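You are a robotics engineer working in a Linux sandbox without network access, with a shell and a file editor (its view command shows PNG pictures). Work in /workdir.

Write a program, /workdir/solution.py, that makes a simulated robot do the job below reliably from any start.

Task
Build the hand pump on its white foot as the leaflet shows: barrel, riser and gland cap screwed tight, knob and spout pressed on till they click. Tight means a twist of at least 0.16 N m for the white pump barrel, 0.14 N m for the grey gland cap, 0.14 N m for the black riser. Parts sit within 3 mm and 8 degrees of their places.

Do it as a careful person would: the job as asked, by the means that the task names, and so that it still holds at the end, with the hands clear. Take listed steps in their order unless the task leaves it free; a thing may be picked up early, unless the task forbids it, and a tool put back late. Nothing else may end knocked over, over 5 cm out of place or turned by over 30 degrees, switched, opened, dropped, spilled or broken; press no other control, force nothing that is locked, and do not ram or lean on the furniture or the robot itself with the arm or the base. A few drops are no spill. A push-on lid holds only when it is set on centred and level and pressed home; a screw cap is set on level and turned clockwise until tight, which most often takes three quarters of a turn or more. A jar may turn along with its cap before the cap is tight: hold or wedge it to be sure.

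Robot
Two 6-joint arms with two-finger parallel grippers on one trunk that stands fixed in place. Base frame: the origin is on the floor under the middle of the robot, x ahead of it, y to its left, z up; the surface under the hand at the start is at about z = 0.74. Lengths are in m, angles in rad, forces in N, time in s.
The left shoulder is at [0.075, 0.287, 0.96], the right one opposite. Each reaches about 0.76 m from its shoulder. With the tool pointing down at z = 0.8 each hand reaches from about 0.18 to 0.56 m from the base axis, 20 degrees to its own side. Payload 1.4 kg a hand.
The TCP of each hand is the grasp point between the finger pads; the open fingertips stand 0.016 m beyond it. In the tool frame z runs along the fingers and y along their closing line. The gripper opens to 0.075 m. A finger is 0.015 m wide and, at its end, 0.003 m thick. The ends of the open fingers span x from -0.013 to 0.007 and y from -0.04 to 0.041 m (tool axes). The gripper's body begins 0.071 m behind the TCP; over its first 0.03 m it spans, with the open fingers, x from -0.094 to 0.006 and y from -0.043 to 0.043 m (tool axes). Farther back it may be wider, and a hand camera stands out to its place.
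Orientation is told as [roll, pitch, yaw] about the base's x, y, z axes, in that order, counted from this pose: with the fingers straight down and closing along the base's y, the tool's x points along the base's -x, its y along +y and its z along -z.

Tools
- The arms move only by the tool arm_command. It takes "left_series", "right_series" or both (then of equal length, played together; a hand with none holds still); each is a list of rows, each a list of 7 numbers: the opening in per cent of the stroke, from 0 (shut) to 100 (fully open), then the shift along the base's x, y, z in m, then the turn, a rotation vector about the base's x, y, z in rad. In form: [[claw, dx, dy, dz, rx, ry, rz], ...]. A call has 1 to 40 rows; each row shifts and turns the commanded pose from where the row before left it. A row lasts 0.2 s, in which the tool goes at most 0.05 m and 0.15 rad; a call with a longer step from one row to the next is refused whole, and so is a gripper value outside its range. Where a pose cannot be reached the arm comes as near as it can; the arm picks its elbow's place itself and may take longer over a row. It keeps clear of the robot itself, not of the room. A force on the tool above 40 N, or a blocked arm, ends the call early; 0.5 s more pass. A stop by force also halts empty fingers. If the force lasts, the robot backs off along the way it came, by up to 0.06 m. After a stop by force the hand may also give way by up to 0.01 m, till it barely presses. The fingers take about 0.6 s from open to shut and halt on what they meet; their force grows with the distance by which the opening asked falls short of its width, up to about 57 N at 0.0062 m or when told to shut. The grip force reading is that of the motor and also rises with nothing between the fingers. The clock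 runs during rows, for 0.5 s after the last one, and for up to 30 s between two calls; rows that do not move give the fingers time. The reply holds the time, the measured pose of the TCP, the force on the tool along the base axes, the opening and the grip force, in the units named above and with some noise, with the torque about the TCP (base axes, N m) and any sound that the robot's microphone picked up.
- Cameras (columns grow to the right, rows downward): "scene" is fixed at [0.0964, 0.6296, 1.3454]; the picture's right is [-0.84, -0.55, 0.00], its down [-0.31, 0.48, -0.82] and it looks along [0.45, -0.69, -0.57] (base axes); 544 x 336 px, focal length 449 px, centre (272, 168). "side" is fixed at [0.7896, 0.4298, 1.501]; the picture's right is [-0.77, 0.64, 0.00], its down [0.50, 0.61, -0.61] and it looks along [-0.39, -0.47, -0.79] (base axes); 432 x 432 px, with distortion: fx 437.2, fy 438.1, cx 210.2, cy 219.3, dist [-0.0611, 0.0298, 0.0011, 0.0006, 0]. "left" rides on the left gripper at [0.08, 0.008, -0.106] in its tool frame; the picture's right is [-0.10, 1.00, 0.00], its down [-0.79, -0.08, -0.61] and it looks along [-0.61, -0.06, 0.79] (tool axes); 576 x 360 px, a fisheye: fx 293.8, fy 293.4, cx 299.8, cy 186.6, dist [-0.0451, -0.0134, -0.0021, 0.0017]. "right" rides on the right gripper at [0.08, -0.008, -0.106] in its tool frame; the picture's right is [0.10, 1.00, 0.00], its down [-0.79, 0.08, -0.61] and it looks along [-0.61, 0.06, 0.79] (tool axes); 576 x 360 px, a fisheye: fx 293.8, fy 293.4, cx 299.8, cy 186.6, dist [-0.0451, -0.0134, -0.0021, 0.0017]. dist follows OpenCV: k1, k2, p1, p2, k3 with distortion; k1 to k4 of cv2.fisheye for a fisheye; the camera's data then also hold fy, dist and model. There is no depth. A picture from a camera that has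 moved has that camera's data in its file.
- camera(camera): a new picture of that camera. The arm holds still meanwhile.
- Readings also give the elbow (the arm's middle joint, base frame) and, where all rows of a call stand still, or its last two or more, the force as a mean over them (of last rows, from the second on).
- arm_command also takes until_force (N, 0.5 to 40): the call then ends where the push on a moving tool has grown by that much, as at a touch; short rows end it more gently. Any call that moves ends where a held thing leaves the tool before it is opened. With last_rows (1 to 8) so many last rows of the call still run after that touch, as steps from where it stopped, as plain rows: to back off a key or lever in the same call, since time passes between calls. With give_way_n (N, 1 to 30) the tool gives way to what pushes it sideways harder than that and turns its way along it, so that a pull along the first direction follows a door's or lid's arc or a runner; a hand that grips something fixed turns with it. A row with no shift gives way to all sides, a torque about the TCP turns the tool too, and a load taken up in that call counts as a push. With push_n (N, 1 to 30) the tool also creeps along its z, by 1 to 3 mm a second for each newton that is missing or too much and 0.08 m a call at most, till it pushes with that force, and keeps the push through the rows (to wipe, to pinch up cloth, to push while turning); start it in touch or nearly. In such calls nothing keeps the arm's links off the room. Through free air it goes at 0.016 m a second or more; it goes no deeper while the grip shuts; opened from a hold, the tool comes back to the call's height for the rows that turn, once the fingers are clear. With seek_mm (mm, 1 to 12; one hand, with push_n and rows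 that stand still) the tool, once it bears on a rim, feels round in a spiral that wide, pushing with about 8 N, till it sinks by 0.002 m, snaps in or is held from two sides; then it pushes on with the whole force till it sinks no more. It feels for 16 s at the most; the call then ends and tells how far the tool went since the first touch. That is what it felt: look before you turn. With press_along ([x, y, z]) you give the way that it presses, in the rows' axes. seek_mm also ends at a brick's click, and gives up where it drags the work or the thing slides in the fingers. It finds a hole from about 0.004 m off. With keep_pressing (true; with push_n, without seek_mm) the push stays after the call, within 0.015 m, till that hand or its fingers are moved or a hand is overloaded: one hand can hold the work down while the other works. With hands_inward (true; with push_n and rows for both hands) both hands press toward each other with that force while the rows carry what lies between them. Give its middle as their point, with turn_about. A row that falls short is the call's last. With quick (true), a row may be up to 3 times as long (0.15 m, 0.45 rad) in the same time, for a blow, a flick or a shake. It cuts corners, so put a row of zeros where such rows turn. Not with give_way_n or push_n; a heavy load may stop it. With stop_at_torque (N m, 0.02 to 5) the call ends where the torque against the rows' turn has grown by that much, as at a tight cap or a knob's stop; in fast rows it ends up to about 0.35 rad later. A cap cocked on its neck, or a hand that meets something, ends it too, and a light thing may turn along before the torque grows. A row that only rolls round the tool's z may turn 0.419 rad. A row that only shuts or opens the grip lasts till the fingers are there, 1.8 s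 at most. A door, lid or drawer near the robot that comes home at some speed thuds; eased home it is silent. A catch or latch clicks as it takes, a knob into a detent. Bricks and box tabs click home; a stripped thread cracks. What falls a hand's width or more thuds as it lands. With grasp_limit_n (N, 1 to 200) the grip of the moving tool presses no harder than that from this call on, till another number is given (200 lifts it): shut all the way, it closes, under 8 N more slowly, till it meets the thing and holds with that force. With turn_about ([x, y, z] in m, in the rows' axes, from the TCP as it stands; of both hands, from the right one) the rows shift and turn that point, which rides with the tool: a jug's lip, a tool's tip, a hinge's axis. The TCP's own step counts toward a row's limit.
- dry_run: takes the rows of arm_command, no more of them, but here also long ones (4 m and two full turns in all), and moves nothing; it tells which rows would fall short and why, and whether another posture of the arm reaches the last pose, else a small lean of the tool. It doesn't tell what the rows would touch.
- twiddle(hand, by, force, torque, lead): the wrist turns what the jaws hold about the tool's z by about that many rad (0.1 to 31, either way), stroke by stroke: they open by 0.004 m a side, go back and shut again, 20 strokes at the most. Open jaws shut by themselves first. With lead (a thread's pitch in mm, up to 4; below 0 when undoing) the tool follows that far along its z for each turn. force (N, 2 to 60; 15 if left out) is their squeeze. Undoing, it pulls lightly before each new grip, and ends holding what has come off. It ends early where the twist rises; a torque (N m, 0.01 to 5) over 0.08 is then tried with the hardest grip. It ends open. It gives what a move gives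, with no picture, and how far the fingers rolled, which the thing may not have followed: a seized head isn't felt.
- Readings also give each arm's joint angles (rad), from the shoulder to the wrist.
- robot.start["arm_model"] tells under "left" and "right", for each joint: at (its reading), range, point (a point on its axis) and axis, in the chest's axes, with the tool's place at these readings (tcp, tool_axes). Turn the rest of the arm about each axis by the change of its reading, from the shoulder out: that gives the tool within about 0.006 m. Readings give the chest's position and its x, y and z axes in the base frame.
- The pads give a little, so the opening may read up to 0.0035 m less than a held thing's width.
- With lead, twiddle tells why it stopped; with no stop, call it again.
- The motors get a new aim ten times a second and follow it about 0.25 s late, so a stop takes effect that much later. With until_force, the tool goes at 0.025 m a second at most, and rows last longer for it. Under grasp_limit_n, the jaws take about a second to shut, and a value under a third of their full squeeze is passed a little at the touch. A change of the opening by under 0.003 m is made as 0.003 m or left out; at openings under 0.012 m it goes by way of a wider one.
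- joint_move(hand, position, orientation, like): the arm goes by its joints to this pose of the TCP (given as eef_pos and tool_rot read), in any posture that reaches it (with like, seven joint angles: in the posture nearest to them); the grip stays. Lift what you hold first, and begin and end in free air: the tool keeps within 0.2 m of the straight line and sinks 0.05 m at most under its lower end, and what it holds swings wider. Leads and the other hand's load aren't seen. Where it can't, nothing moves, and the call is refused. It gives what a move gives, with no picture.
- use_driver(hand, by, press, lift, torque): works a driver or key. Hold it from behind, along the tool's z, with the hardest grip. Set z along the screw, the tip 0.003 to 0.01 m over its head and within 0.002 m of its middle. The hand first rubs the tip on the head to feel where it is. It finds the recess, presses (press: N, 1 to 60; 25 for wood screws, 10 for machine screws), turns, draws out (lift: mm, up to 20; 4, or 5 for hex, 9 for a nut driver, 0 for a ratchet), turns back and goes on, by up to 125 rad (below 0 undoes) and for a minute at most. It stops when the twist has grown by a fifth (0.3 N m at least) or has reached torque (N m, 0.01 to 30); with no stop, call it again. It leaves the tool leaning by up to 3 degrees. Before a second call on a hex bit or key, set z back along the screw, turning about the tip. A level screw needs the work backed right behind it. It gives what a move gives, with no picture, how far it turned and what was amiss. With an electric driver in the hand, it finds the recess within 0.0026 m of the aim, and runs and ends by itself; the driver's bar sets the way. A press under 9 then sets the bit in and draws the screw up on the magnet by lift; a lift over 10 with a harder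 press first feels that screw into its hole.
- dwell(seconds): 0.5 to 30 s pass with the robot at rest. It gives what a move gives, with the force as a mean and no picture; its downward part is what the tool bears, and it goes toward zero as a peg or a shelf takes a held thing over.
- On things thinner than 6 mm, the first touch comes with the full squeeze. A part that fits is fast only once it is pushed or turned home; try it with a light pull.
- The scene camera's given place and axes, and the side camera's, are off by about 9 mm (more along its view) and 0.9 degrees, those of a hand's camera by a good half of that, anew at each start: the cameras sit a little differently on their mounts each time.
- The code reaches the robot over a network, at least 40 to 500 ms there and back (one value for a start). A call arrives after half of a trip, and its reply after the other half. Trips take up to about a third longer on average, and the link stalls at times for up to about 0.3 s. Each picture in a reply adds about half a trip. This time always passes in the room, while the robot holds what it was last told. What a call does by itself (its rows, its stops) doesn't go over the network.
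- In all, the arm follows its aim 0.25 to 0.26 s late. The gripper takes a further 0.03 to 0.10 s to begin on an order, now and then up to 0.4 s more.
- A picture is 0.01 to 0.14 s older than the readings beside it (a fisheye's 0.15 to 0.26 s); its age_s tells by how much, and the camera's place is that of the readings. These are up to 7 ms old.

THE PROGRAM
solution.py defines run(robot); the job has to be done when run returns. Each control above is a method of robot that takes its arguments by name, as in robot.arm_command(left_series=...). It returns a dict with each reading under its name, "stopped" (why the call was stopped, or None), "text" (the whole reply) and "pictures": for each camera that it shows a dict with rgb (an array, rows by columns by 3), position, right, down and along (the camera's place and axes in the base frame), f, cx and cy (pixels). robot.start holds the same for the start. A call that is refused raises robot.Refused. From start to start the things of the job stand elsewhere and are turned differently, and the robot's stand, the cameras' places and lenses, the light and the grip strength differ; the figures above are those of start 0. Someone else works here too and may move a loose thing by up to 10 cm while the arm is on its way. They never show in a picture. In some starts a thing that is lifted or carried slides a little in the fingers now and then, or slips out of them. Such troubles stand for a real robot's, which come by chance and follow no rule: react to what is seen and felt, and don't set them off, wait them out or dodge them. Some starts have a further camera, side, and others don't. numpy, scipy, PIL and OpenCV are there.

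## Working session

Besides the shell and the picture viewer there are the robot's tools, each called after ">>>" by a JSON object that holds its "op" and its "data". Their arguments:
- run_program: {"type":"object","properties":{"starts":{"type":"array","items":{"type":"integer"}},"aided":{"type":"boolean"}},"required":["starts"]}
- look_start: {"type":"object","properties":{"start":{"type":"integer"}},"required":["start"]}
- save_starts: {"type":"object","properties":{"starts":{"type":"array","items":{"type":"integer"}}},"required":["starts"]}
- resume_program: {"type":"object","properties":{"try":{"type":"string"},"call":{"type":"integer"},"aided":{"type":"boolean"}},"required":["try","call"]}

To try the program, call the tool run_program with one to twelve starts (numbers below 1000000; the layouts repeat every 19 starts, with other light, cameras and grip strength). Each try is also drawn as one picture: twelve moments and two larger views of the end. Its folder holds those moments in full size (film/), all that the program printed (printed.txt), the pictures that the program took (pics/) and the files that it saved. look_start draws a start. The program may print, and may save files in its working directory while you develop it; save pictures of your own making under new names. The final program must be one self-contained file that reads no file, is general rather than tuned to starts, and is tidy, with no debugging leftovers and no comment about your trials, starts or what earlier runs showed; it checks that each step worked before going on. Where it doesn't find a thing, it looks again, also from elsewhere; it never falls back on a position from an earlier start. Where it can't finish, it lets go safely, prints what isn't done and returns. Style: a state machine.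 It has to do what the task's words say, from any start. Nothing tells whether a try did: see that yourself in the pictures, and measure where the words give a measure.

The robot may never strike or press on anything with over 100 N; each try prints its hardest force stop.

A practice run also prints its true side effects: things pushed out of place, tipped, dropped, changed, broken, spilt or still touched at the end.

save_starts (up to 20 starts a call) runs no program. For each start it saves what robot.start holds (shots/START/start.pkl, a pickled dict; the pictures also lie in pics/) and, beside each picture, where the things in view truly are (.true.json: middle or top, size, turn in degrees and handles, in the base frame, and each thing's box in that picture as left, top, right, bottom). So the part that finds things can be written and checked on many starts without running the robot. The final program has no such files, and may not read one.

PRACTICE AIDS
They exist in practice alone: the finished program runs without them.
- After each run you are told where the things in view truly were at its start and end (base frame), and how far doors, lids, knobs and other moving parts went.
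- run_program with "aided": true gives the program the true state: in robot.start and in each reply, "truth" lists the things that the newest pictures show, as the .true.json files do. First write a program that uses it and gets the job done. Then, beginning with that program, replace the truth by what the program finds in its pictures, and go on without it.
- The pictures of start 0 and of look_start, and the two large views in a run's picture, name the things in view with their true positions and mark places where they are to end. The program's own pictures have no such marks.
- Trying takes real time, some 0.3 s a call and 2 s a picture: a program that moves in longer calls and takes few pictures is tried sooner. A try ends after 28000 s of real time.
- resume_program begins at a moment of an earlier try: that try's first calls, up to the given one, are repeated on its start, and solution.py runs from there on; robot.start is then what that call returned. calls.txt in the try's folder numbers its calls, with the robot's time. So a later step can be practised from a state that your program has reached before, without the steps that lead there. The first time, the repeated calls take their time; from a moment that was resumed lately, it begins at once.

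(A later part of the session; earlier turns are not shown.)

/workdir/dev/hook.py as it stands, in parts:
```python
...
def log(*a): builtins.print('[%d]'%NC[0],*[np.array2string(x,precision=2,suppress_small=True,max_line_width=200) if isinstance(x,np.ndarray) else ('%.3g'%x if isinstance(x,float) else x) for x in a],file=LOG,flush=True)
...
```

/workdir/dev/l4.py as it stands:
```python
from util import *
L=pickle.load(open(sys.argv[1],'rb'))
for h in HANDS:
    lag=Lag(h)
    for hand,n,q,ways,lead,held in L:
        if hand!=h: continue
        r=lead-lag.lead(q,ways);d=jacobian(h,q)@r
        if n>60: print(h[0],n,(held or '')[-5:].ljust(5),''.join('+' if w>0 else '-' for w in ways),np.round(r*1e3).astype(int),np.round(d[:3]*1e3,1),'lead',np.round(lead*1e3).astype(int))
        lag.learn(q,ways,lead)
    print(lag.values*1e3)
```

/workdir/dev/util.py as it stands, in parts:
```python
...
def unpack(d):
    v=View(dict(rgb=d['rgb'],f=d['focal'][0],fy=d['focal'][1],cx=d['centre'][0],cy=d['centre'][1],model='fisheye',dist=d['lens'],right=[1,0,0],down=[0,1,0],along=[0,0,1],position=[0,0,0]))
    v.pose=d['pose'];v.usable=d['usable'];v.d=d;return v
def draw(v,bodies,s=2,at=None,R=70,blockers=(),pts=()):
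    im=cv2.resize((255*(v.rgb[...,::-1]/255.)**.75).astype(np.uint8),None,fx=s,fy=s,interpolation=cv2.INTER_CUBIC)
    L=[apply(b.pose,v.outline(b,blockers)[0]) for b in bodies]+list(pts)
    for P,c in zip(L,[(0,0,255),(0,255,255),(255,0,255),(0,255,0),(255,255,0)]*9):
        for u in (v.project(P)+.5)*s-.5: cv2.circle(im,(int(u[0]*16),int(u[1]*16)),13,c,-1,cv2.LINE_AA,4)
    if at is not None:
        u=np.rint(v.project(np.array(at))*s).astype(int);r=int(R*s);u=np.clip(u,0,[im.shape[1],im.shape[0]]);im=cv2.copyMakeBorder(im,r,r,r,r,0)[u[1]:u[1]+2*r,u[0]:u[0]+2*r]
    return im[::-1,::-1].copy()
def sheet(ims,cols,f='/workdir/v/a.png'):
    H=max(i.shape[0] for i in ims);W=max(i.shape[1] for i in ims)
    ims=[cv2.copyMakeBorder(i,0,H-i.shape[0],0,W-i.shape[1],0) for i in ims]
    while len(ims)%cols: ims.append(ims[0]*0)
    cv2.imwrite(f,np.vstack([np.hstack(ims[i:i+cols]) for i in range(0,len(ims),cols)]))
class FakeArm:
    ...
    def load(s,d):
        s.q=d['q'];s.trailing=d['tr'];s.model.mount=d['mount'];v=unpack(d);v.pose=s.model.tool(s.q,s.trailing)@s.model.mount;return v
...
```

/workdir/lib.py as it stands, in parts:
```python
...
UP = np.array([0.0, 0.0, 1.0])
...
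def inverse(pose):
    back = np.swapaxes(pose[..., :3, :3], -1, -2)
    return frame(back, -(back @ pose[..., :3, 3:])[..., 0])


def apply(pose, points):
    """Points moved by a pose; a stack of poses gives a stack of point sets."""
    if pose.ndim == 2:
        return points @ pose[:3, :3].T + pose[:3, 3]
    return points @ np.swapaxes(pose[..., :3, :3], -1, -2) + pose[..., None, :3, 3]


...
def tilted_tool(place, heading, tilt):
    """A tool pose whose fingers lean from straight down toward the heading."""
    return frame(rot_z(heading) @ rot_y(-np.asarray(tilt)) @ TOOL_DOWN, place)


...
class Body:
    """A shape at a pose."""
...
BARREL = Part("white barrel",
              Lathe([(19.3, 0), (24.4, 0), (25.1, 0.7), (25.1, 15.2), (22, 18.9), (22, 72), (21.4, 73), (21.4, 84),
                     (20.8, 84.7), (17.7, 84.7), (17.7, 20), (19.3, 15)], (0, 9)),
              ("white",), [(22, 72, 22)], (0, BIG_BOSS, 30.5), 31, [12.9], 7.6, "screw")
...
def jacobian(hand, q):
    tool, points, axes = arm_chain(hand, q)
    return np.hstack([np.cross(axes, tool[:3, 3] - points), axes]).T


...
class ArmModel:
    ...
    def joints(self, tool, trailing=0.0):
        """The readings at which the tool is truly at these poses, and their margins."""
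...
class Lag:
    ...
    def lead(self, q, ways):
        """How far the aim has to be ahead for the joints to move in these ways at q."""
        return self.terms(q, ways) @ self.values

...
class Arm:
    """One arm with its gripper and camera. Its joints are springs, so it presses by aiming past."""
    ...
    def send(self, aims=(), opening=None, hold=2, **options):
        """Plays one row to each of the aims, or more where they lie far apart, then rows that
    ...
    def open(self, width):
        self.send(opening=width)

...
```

```bash
cd /workdir && cat runs/025_start0/log.txt; python dev/l4.py runs/025_start0/lags.pkl | tail -32
```

```text
[0] SURVEY green strainer 
[59] foot [0.47 0.03] strainer 0.75 valve 0.81 valve 0.78 knob 0.80 barrel 0.79 plunger 0.69 cap 0.71 riser 0.58
[59] CK strainer
[59] APPROACH green strainer  |l t10 z14 ->seat
[65]   settle [ 1.3  1.5 -0.3] 
[68]   straight [-2.6  2.6 -3.2]
[69]   grip 28 28.5 28.2
[71]   hold 0.685 [-0.5 -0.4  0.8  0.2 -0.5 -0. ] foot True
[71] SET_IN green strainer  |l t7 z11 ->seat
[73]   hold 0.668 [ 0.2  0.1 -0.2  0.1  1.4 -0. ] foot True
[73]   lowest 5.5
[77]   settle [ 2.  -2.5  1.9] [ 2.2 -2.4 49.9] [-0.1  0. ]
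[78]   in [ 0.9 -1.1 39.8] [-0.2 -0.1]
[82]   straight [-1.1  0.2 -3.3]
[82] VERIFY green strainer 
[83]   built 0.81 83 [-0.4  0.3 30.8] [0.3 0.2] yaw 15
[83] CK valve
[83] APPROACH red inlet valve  |r t50 z17 ->seat
[88]   settle [-1.1  0.7 -0.4] 
[92]   grip 28 23.8 26.7
[93]   straight [-0.5  3.  -2.6]
[94]   hold 0.805 [-0.2  0.  -0.   0.2  0.9 -0.4] foot True
[94] SET_IN red inlet valve  |r t41 z17 ->seat
[96]   hold 0.829 [-0.   0.   0.   0.2  0.2 -0.3] foot True
[96]   lowest 2.5
[99]   settle [-0.4  0.7 -0.2] [-0.9  1.6 56. ] [ 0.1 -0.2]
[100]   in [-0.6  0.1 45. ] [0. 0.]
[104]   straight [-1.5 -0.3 -3.1]
[104] VERIFY red inlet valve 
[105]   built 0.82 29 [ 0.1  0.1 38.6] [ 0.1 -0.2] yaw 0
[105] CK valve
[105] APPROACH yellow outlet valve  |r t40 z17 ->seat
[112]   grip 28 14.4 23.6
[113]   straight [2.4 1.  1.9]
[114]   hold 0.798 [ 0.   0.1  0.7  0.  -0.4 -0. ] foot True
[114] SET_IN yellow outlet valve  |r t36 z20 ->seat
[116]   hold 0.795 [ 0.   0.1 -0.  -0.  -0.5  0. ] foot True
[116]   lowest 0.5
[118]   settle [-0.9 -0.2 -0.7] [-0.6 -0.1 48.1] [0.1 0.2]
[119]   in [ 0.6  0.2 38.3] [0.  0.2]
[123]   straight [ 0.7 -2.  -2. ]
[123] VERIFY yellow outlet valve 
[124]   built 0.86 19 [ 0.1 -0.1 30.6] [ 0.  -0.1] yaw -0
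[124] CK barrel
[124] APPROACH white barrel  |l t-40 z39 ->seat
[129]   straight [-1.3 -4.2  0.5]
[132]   grip 28 42.9 27
[133]   straight [-1.2  2.8 -5. ]
[134]   hold 0.675 [ 0.4 -1.1  2.2  0.9  1.3  0.4] foot False
[134] SET_IN white barrel  |l t39 z40 ->seat
[136]   hold 0.707 [-0.  -0.1 -0.   0.3 -0.2  0.2] foot True
[136]   lowest 8.1
[140]   settle [ 0.1 -0.1 -4.6] [ 0.5 -0.1 43.8] [-0.2  0.2]
[142]   push 4 [-0.4  1.  41.9] [0.2 0.5] [-1.5 -1.3  5.9]
[142]   in [-0.4  1.  41.9] [0.2 0.5]
[146]   settle [ 0.5  0.4 -1.7] [ 0.9  0.5 46.7] [-0.1 -0.1]
[148]   push 4 [ 0.1 -0.6 42.1] [0.  0.2] [-1.5  0.9  7. ]
[148]   in [ 0.1 -0.6 42.1] [0.  0.2]
[152]   settle [-1.7 -1.  -3.2] [ 0.1 -0.1 45.1] [0.2 0.8]
[154]   push 4 [ 0.5  1.5 41.8] [0.2 0.7] [0.4 0.4 6.8]
[154]   in [ 0.5  1.5 41.8] [0.2 0.7]
[157]   settle [ 0.6 -0.3  0.5] [ 0.9  1.5 48.8] [-0.6 -0.2]
[159]   push 4 [-1.5  0.1 42.3] [-0.2  0.2] [-3.  -0.5  3.8]
[159]   in [-1.5  0.1 42.3] [-0.2  0.2]
[161]   settle [ 0.6 -0.6  0.4] [-0.5  0.2 48.8] [-0.5  0.2]
[163]   push 4 [-1.2  0.7 42.7] [-0.5 -0.1] [ 4.5 -0.9  1.4]
[163]   in [-1.2  0.7 42.7] [-0.5 -0.1]
[167]   settle [-0.1 -1.   2.5] [-1.1 -1.9 50.8] [-0.2  0.2]
[169]   push 4 [-1.4 -2.6 42.3] [-0.1  0.3] [ 4.8 -0.6  3.2]
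[169]   in [-1.4 -2.6 42.3] [-0.1  0.3]
[173]   settle [ 0.7 -0.2  0.9] [ 1.2 -1.8 49.2] [ 0.1 -0.5]
[174]   in [ 2.3 -2.7 38.6] [-0.1 -0.2]
[176]   push 4 [ 2.5 -2.1 37.5] [-0.3 -0. ] [0.2 2.8 7.2]
[179]   straight [-2.2 -2.6 -1.6]
[179] SCREW white barrel 
[183]   settle [-0.4 -1.3 -0.6] 
[184]   stroke left tilt 10 arc -105 w 44 op 67 z 85
[191]    tw 5 2 0 4 3 3 1
[200]    tw 7 4 7 4 6 9 8
[211]    tw 5 5 8 6 6 6 4
[222]    tw 6 5 8 5 9 6 5
[233]    tw 6 10 8 7 5 5 5
[244]    tw 3 7 5 4 2 2 5
[255]    tw 5 7 6 6 4 3 6
[266]    tw 2 5 9 11 6 5 7
[277]    tw 5 6 11 5 4 10 3
[288]    tw 4 7 7 6 5 6 7
[299]    tw 4 6 5 7 5 3 5
[306]    tw 12 30 42
[312]   straight [ 1.5  2.6 -0.4]
[312] VERIFY white barrel 
[313]   built 0.81 233 [ 0.2  0.1 30.6] [-0.3 -0.3] yaw -180
[313] CK riser
[313] TROUBLE no grasp takes it to its place
[313] RECOVER black riser 
[313] FINISH black riser 
[314] cpu 43.9
l 247       --++++ [ 0 -3  3 -5  1  3] [ 0.9 -0.6  0.7] lead [ -7 -36   9  15  12  17]
l 258       --++++ [-2 -4  6 -9 -2 -1] [1.  0.  0.4] lead [ -9 -38  15  10   9  13]
l 269       --++++ [ 0 -3 -1  1  1  4] [ 0.4 -0.4  1.6] lead [ -8 -39  10  18  12  17]
l 280       --++++ [-2 -1 -3 -4 -4 -1] [ 1.7 -0.6  1.1] lead [ -9 -37   9  13   7  13]
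l 291       --++++ [ -1   7 -14  12   0  -3] [0.5 0.5 0.4] lead [ -9 -29  -3  29  10  11]
l 302       --++++ [  1  -3   3 -10   2   4] [ 1.6 -1.2  0.4] lead [ -7 -37  11  10  13  17]
l 309       --++++ [-1  1 -4  1 -2  2] [ 0.9 -0.5  0.5] lead [ -9 -34   5  18   9  16]
l 312       +--+++ [ 1 -1  1 -2  2 -4] [0.1 0.  0.3] lead [  7 -34 -26  17  12  10]
l 314       -++--- [ 6 -9  4 -3  5  2] [-0.4 -0.8  0.9] lead [ -1  10  11 -10  -7  -6]
[  7.3817   8.3153  10.1754  12.4929  10.8473  11.4352   0.       1.9423   1.2879   5.0314   4.5726   0.      -0.0975  -0.524    1.189   -0.0016   2.6949  -2.5434
 564.6217 -48.3495 -67.559    0.    ]
r 85       ++---- [-7  1  6 12  5  3] [-1.9 -5.6 -4.9] lead [  2  27 -13 -13 -13 -12]
r 88       ++-+++ [ -1   4 -13  15  -2  -1] [ 0.7 -0.2  0.3] lead [  7  30 -31  24  12  13]
r 89       ++-+++ [ 1 -2  1  8  6  1] [-1.  -0.7 -0.3] lead [  9  27 -23  24  19  15]
r 91       ++-+++ [ 0  0  1  0 -6 -3] [-0.8  0.4 -0.5] lead [  8  31 -23  19   9  11]
r 93 valve --++-- [ 0 -9  6 -1  3  0] [-0.1 -0.3  2.9] lead [ -7 -46  19  18 -15 -15]
r 95 valve +++-++ [ -6   0 -11  11   0  -2] [ 3.6 -1.8  2.2] lead [  2  24   5 -11  15  12]
r 97 valve -++--- [ 1 -1  3 -5  0  1] [-0.4  0.2 -0.1] lead [ -7  24  18 -25 -17 -14]
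r 98 valve -++--- [ 0  1  0  1  1 -4] [-0.  -0.2 -0.4] lead [ -7  25  15 -21 -16 -18]
r 99 valve -++--- [-1  0 -3  7  4  1] [ 0.7 -1.2 -0.1] lead [ -9  24  12 -14 -13 -14]
r 104       --++-- [-2 -1 -5  9 -4 -2] [ 0.7 -0.3  1. ] lead [-10 -34   9  28 -20 -17]
r 106       -++-++ [ 2  7 -3  0 -2 -1] [-0.3  1.  -1.1] lead [ -7  17   8 -13  11  12]
r 109       -+---- [-4  2  3 -2 -2  1] [-0.4 -1.4 -1.2] lead [-12  16 -18 -15 -19 -15]
r 111       -+---- [ 3  2  7 -8  4  3] [-1.7 -0.7 -1.5] lead [ -7  18 -13 -22 -14 -13]
r 113 valve ---+-- [ 1  1  8 -7  1  5] [-1.8 -0.7 -1.8] lead [ -7 -25 -13  14 -15 -10]
r 115 valve -+---- [ 1 -4  7 -4  6  6] [-0.6 -0.8  0.1] lead [ -7  21 -14 -23 -10  -8]
r 117 valve -++--- [-1 -1 -2  3 -1 -1] [ 0.3 -0.4  0.6] lead [ -9  23  14 -18 -16 -13]
r 118 valve -++--- [-2 -1 -2 -1 -4 -2] [1.2 0.1 1.3] lead [-10  23  14 -21 -20 -15]
r 123       +-++++ [ 0  0 -5  8 -1 -4] [-0.1 -0.   0.7] lead [  7 -32  10  25  12  11]
r 125       ---+-- [ 0 -2  4 -7  0  2] [ 0.7  0.  -0.6] lead [ -9 -24 -19  12 -15 -13]
[  7.8029   9.5848  10.094   12.4865  14.9397  13.8216   0.       1.894    1.3997   7.5642   4.5187   0.      -0.2746  -0.2235   0.695   -0.93     1.5792   0.4143
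 425.4953 -12.9314 -14.5236   0.    ]
```

```bash
cd /workdir && python dev/l4.py runs/025_start0/lags.pkl | head -48 | cut -c1-110; python - <<'E'
import sys;sys.path.insert(0,'dev')
from util import *
foot,REC,_=pickle.load(open('runs/025_start0/log.pkl','rb'))
ims=[]
for d in REC:
    if d['n'] in (134,136):
        v=unpack(d);p=d['pose']@inverse(d['mount'])@d['hold'][1]
        ims.append(draw(v,[Body(BARREL.shape,p)],s=2.5,at=apply(p,UP*.04),R=125));print(d['q'],d['hold'][1])
sheet(ims,2)
E
```

```text
l 61       ++--++ [-10  -6   5  -7  -1  -3] [3.7 2.8 1.2] lead [ -2  23 -21 -16  10   9]
l 64       -++--- [-3 -5  4 -6  0  0] [1.4 0.4 1.3] lead [-10  24  12 -15 -11 -12]
l 65       -++--- [ 0 -3  2 -3  1  3] [ 0.3 -0.5  1. ] lead [ -7  24  12 -14 -11  -9]
l 66       +++--+ [-2  1 -2  1  2 -4] [ 1.4  0.9 -0. ] lead [  6  28   9 -11  -9   8]
l 68       +++--- [ 1 -5 -4 -4  5  3] [ 2.7 -2.5  3.4] lead [  9  22   7 -16  -7  -9]
l 70 ainer +--+-- [ 1 -2 -2  5  2  1] [-0.1 -0.1  1.6] lead [  9 -34 -24  20  -8 -10]
l 72 ainer -+--+- [ 9 -1  1  6 -5  0] [-3.9 -3.6 -0.1] lead [  1  29 -24  -5   7 -11]
l 74 ainer +++-++ [ 1 -3 -2  3  2  0] [ 0.4 -0.2  1.9] lead [ 9 26  7 -9 14 12]
l 75 ainer +++-++ [ 1  1  2 -2  0  1] [-0.6 -0.3 -0.9] lead [ 10  29  11 -12  12  13]
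l 76 ainer +++-++ [ 0 -2 -7 -7 -3  0] [ 3.3 -2.5  2.7] lead [  9  26   3 -18  10  13]
l 77 ainer +++-++ [-1 -2  5 -2 -1 -3] [-0.6  0.6 -0.5] lead [  8  27  14 -13  11  10]
l 82       +--+-- [-1 -2 -3  2  0  2] [0.7 0.2 1.7] lead [  8 -34 -27  18 -10  -9]
l 84       --++-- [ 1  3  2 -4  4  3] [ 0.6  0.3 -1.1] lead [ -4 -16  11  13  -7  -6]
l 126       +++-++ [-2  1 -5  5 -3 -3] [0.8 0.4 0.1] lead [  8  22   6 -14  11  10]
l 129       -+-+-- [-5  1 -2  5 -6 -3] [ 0.   1.8 -1. ] lead [-11  24 -22  20 -14 -14]
l 131       -+-+-- [ 0  1 -5 10  5  4] [-0.1  0.6 -0.4] lead [ -8  25 -26  27  -5  -8]
l 133 arrel +-++++ [-1 -6 -8  4  2  3] [2.9 0.1 5.1] lead [  7 -37   2  24  15  15]
l 135 arrel -+---+ [  0  -6   7  -1 -13  -1] [-1.4 -1.   2.8] lead [ -8  25 -21  -4 -27   8]
l 137 arrel +++--+ [-6  2 -4 -1  6 -2] [ 2.4  2.9 -0.8] lead [  1  32   4  -7 -13   8]
l 138 arrel +++--+ [ -2   1   7 -13   1   4] [ 0.9  1.1 -2.6] lead [  4  32  15 -18 -17  13]
l 139 arrel +++--+ [ -2   1   7 -10  12  -3] [ 0.2  2.  -4. ] lead [  5  31  18 -19  -6   7]
l 140 arrel +++--+ [-3 -2 -4  9  2 -1] [0.5 1.6 1.6] lead [  3  27   8  -1 -15   9]
l 143 arrel +++--+ [  0  -5 -15  19  13   1] [1.7 1.1 3.8] lead [ 5 25 -5 12 -3 10]
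l 144 arrel +++--+ [ 5  1 -5 -8  6  4] [ 1.6 -1.9 -0.5] lead [ 10  31   4 -14 -10  13]
l 145 arrel +++--+ [ 4 -5 10 -9 11  3] [-1.2 -0.8 -1.6] lead [ 11  25  19 -16  -5  13]
l 146 arrel +++--+ [ 2  1 -6  7 -1 -3] [-0.4 -1.1  1.2] lead [  9  29   5  -1 -15   7]
l 149 arrel +++--+ [-1  4 -3 -5  9  3] [ 1.6  1.3 -2.7] lead [  6  34   5 -11  -5  13]
l 150 arrel +++--+ [  0  -2  17 -17   4   5] [-1.   0.5 -3.6] lead [  7  28  24 -23  -9  15]
l 151 arrel +++--+ [ 0  1 10 -6 15  2] [-1.3  1.8 -4.7] lead [  7  30  20 -15   2  13]
l 152 arrel +++--+ [-1 -4  1  1 13  0] [ 0.6  1.9 -0.2] lead [ 6 24 12 -8  1 12]
l 155 arrel +++--+ [-4  0 -5 13  6 -3] [0.1 2.6 0.6] lead [ 3 27  6  4 -5  8]
l 156 arrel +++--+ [-1 -7 16 -6 -5  1] [-2.   0.5  0.3] lead [  5  21  25 -13 -16  12]
l 157 arrel +++--+ [-1 -2  6  4 -4 -1] [-1.9  0.5 -0. ] lead [  5  25  20  -6 -16  10]
l 160 arrel +++--+ [ -2   3 -11  18   8   0] [0.1 1.8 0.2] lead [ 4 29  4  8 -4 11]
l 161 arrel +++--+ [1 0 0 7 3 2] [-1.2 -0.1 -0. ] lead [ 7 26 13 -1 -9 12]
l 164 arrel +++--+ [ 1 -4  3  2 -5 -4] [-1.  -0.6  1.7] lead [  7  23  15  -5 -16   7]
l 165 arrel +++--+ [ 1 -4  1  6 -7 -2] [-1.2 -1.   2.4] lead [  7  23  14  -1 -19   8]
l 166 arrel +++--+ [  2   2   5 -13  -3   5] [ 0.6 -1.2 -1.6] lead [  8  28  18 -19 -16  15]
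l 167 arrel +++--+ [ 2  5 -1 -3  4  4] [-0.  -0.5 -2.5] lead [  9  30  15 -13  -9  15]
l 170 arrel +++--+ [-1  2 -7  2 -6  0] [ 1.3 -0.5  1.3] lead [  6  28   8  -8 -19  12]
l 171 arrel +++--+ [ -1   4 -11   6  -6  -4] [ 1.4 -0.4  1.7] lead [  6  31   2  -3 -20   8]
l 172 arrel +++--+ [-1 -6  1 -4 -6  2] [ 1.3 -0.6  3.1] lead [  6  23  11 -10 -21  12]
l 173 arrel +++--+ [-1 -4  5 -7 -6  1] [ 0.4 -0.4  1.2] lead [  6  24  17 -14 -21  12]
l 179       ---++- [ 2  2 -8  2  7 -1] [ 0.8 -0.3  0.1] lead [ -7 -32 -28  21  14 -13]
l 180       ++--+- [-2  2 -8  9  0 -1] [0.2 1.2 0.9] lead [  4  34 -39   3  11 -12]
l 183       -++--- [ 3 -8 14 -9  3  2] [-0.9 -0.7  0.3] lead [ -6  26  11 -10 -10  -9]
l 184       -++--- [ 0 -1  5 -6 -1  1] [ 0.3 -0.2 -0.7] lead [ -9  28  12 -13 -13  -9]
l 192       --++++ [ 0 -5  4 -5 -2  1] [ 0.7 -0.7  1.3] lead [ -8 -39  13  15   9  13]
[ 0.2729  0.7172  1.8157 -0.3173  1.754   0.0877] [[ 0.7808  0.0081  0.6247 -0.0289]
 [-0.0031 -0.9999  0.0168 -0.0019]
 [ 0.6247 -0.015  -0.7807  0.0453]
 [ 0.      0.      0.      1.    ]]
[0.1986 0.9372 1.1525 1.0801 0.8852 1.4256] [[ 0.7792  0.0118  0.6266 -0.029 ]
 [-0.0031 -0.9997  0.0227 -0.0022]
 [ 0.6268 -0.0196 -0.779   0.0453]
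 [ 0.      0.      0.      1.    ]]
```

View /workdir/v/a.png

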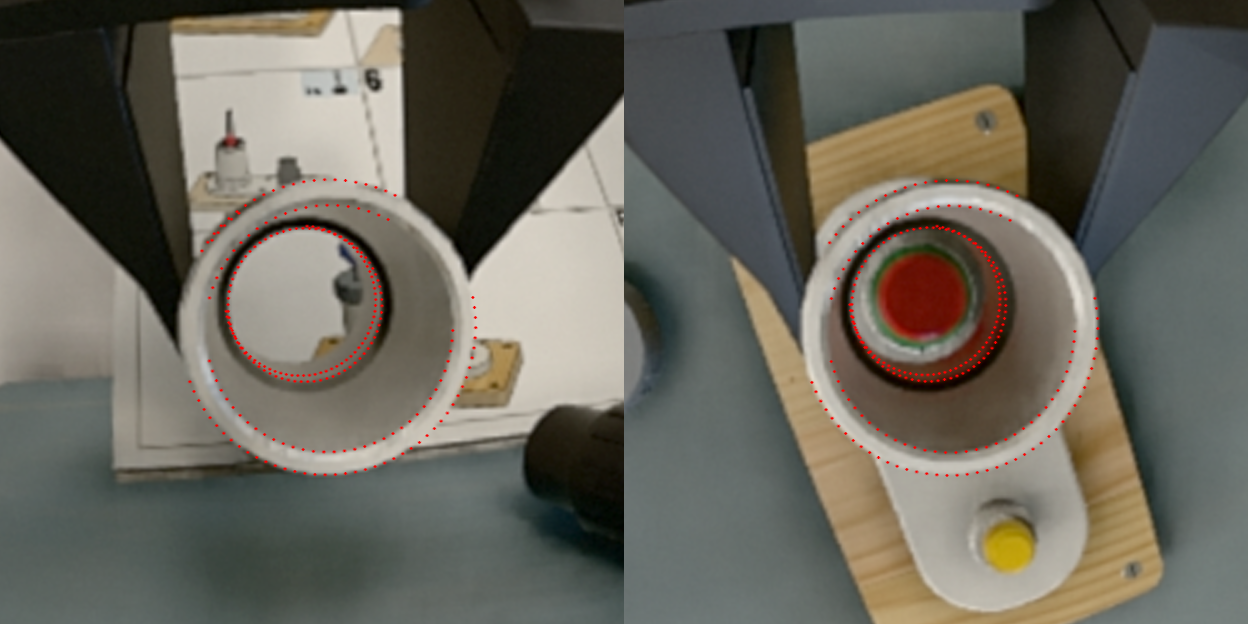

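```bash
cd /workdir && cat > solution.py <<'E'
import sys;sys.path.insert(0,'/workdir/dev')
from hook import *
def run(robot):
    R=np.random.default_rng(0)
    arm=Arm(robot,'left');arm.lag.values[:]=np.array([7.4,8.3,10.2,12.5,10.8,11.4,0,1.94,1.29,5,4.6,0,0,0,0,0,0,0,500,0,0,0])/1e3
    for q0 in (np.array([0.1986,0.75,1.1525,1.27,0.8852,1.4256]),arm.model.joints(tilted_tool((.5,.1,.9),-.4,.4))[0]):
        arm.run([q0]);J=jacobian('left',q0);dn=np.linalg.solve(J,[0,0,-.01,0,0,0]);w=np.sign(dn);L=arm.lag.lead(q0,w);B=arm.lag.lead(q0,-w);log(dn*1e3,L*1e3,B*1e3)
        def ru(k,m): return w*np.maximum(abs(dn)*k,m)
        C=(L+B)/2;H=(L-B)/2
        def dg(q,n,rep,top=1.6,end=.4): return [q+C+H*(-1)**(n-i)*(top+(end-top)*i/n) for i in range(n+1) for _ in range(rep)]+[q+C]
        S={'cur':lambda q,s=ru(1,.008):[q-.6*s+B,q-s+B,q-s+B,q-.66*s+L,q-.33*s+L,q+L],
           'rev':lambda q,s=ru(1,.016):[q-s+B,q-s+B,q-s+B,q-s+L,q-.66*s+L,q-.33*s+L,q+L],
           'one':lambda q,s=ru(1,.016):[q-s+B,q-s+B,q-s+B,q-s+L,q+L],
           'big':lambda q,s=ru(2,.03):[q-s+B,q-s+B,q-s+B,q-s+L,q-.75*s+L,q-.5*s+L,q-.25*s+L,q+L],
           'bigfast':lambda q,s=ru(2,.03):[q-s+B,q-s+B,q-s+B,q-s+L,q-.5*s+L,q+L],
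           'dg1':lambda q:dg(q,24,1,2.4,.6),'dg2':lambda q:dg(q,14,2),
           'peck':lambda q,s=ru(1,.012):[q-s+B]*3+[x for f in np.linspace(1,0,12) for x in (q-f*s+C+1.5*H,q-f*s+C)]}
        for name,f in S.items():
            E=[]
            for rep in range(7):
                q=q0+R.normal(0,.001,6);arm.send(f(q));E.append(arm.q-q)
            E=np.array(E)*1e3;X=E@J[:3].T
            log(name.ljust(7),'sd',E.std(0,ddof=1).round(1),'xyz',X.mean(0).round(1),X.std(0,ddof=1).round(1))
E
```

```text
(no output)
```

>>> {"op": "run_program", "data": {"starts": [0]}}

```text
start 0: the program ran to its end; ended at 559 s after 128 calls; force stops 0; side effects: none; picture: runs/026_start0/film.png
truly, at the start (base frame, m): green strainer middle [0.4, 0.004, 0.751], turned -174.0 degrees; red inlet valve middle [0.641, -0.006, 0.751], turned 86.0 degrees; yellow outlet valve middle [0.353, -0.081, 0.751], turned 117.0 degrees; pump plunger middle [0.505, 0.302, 0.782], turned 104.0 degrees; white pump barrel middle [0.611, 0.179, 0.764], turned 178.0 degrees; black riser middle [0.603, 0.107, 0.757], turned 15.0 degrees; grey gland cap middle [0.37, 0.091, 0.749], turned 141.0 degrees; blue pump knob middle [0.383, 0.243, 0.753], turned 179.0 degrees; swivel spout middle [0.399, -0.29, 0.748], turned 17.0 degrees; black dust cap middle [0.405, -0.365, 0.75], turned -90.0 degrees; round charger middle [0.485, -0.37, 0.757], turned -90.0 degrees; red blade fuse middle [0.385, -0.447, 0.754], turned -90.0 degrees; battery voltmeter middle [0.56, -0.37, 0.754], turned -90.0 degrees; blue blade fuse middle [0.385, -0.495, 0.754], turned -90.0 degrees
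truly, at the end (base frame, m): green strainer middle [0.4, 0.004, 0.751], turned -174.0 degrees; red inlet valve middle [0.641, -0.006, 0.751], turned 86.0 degrees; yellow outlet valve middle [0.353, -0.081, 0.751], turned 117.0 degrees; pump plunger middle [0.505, 0.302, 0.782], turned 104.0 degrees; white pump barrel middle [0.611, 0.179, 0.764], turned 178.0 degrees; black riser middle [0.603, 0.107, 0.757], turned 15.0 degrees; grey gland cap middle [0.37, 0.091, 0.749], turned 141.0 degrees; blue pump knob middle [0.383, 0.243, 0.753], turned 179.0 degrees; swivel spout middle [0.399, -0.29, 0.748], turned 17.0 degrees; leaflet middle [0.791, 0.027, 0.873], turned -92.0 degrees; black dust cap middle [0.405, -0.365, 0.75], turned -90.0 degrees; round charger middle [0.485, -0.37, 0.757], turned -90.0 degrees; red blade fuse middle [0.385, -0.447, 0.754], turned -90.0 degrees; battery voltmeter middle [0.56, -0.37, 0.754], turned -90.0 degrees; blue blade fuse middle [0.385, -0.495, 0.754], turned -90.0 degrees
```

```bash
cd /workdir && cat runs/026_start0/log.txt
```

```text
[0] [ -0.     4.38  32.3  -36.68   0.    -0.  ] [ -7.55  26.92   9.    -7.26   3.51 -11.29] [  7.8  -28.52 -25.36  17.8  -20.86  12.3 ]
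[0] cur     sd [1.2 1.8 3.9 1.3 0.5 3.1] xyz [-0.4 -0.6  0.4] [0.5 0.5 1.1]
[0] rev     sd [1.7 5.3 5.6 4.4 1.4 3.3] xyz [-0.6 -1.6  0.9] [0.7 0.7 2.9]
[0] one     sd [2.5 2.6 4.5 5.7 2.1 4.9] xyz [-0.8 -0.5  0.5] [0.6 1.1 1.2]
[0] big     sd [0.5 2.7 6.5 4.3 1.6 1.4] xyz [-0.4 -0.9  1. ] [0.5 0.2 0.6]
[0] bigfast sd [ 1.   5.4 10.1  8.3  0.9  2.7] xyz [-0.2 -0.4 -0.7] [0.7 0.4 1.3]
[0] dg1     sd [0.7 3.2 5.3 3.9 0.8 1.7] xyz [-0.5 -0.5  0.8] [0.8 0.3 1.8]
[0] dg2     sd [0.9 3.7 5.8 3.8 0.9 2.6] xyz [-0.2 -0.5  1.6] [0.7 0.3 2. ]
[0] peck    sd [2.  4.4 4.1 3.6 1.3 2.8] xyz [-1.9 -1.6  1. ] [0.6 0.9 1.9]
[0] [ -0.     5.08  31.59 -36.67  -0.    -0.  ] [ -7.08  24.84  13.15 -17.49  -9.54 -10.95] [  8.87 -33.99 -22.34  12.71  13.77  13.33]
[0] cur     sd [1.5 2.5 3.9 4.7 1.8 2. ] xyz [-0.2 -0.3 -0.1] [1.  0.4 0.5]
[0] rev     sd [1.1 1.2 3.  2.2 0.9 0.9] xyz [ 0.3 -0.4  0.4] [0.4 0.4 0.5]
[0] one     sd [2.  3.3 7.  3.5 2.6 2.2] xyz [-0.9 -0.6 -1.8] [0.9 0.9 0.9]
[0] big     sd [1.9 2.  6.6 4.1 2.8 2.8] xyz [ 0.5 -0.6 -0.1] [0.9 0.7 1. ]
[0] bigfast sd [1.2 4.5 9.3 6.  2.4 1.6] xyz [ 0.9  0.8 -2.1] [0.9 0.8 1. ]
[0] dg1     sd [0.8 2.  3.  2.9 1.  1.8] xyz [ 0.7 -0.9  2.1] [0.7 0.4 1.5]
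[0] dg2     sd [0.5 1.5 2.2 2.3 0.9 1.6] xyz [-0.2 -0.  -0.5] [0.4 0.2 1.2]
[0] peck    sd [1.5 2.6 3.1 1.8 1.6 2.1] xyz [-1.5 -0.5 -0. ] [0.7 0.6 1. ]
```

```bash
cd /workdir; wc -l src/*.py dev/*.py
```

```text
   139 src/10_geometry.py
   192 src/20_shapes.py
   108 src/25_models.py
    72 src/27_parts.py
   187 src/30_vision.py
    68 src/40_arm.py
   268 src/45_motion.py
    85 src/50_foot.py
    99 src/55_colours.py
   117 src/60_finding.py
   280 src/70_bench.py
   275 src/75_planning.py
   308 src/80_job.py
    85 dev/base.py
     9 dev/cl.py
    27 dev/d1.py
    13 dev/d2.py
    11 dev/d3.py
    10 dev/d4.py
    40 dev/exp2.py
    24 dev/exp3.py
    35 dev/exp_pick.py
    11 dev/f1.py
    20 dev/f2.py
   109 dev/hook.py
    14 dev/l1.py
    15 dev/l2.py
    16 dev/l3.py
    10 dev/l4.py
     3 dev/l5.py
    23 dev/p1.py
    10 dev/p2.py
    36 dev/p3.py
    12 dev/p4.py
    57 dev/prof.py
    16 dev/servo.py
    38 dev/stat0.py
    39 dev/util.py
    73 dev/vis0.py
  2954 total
```

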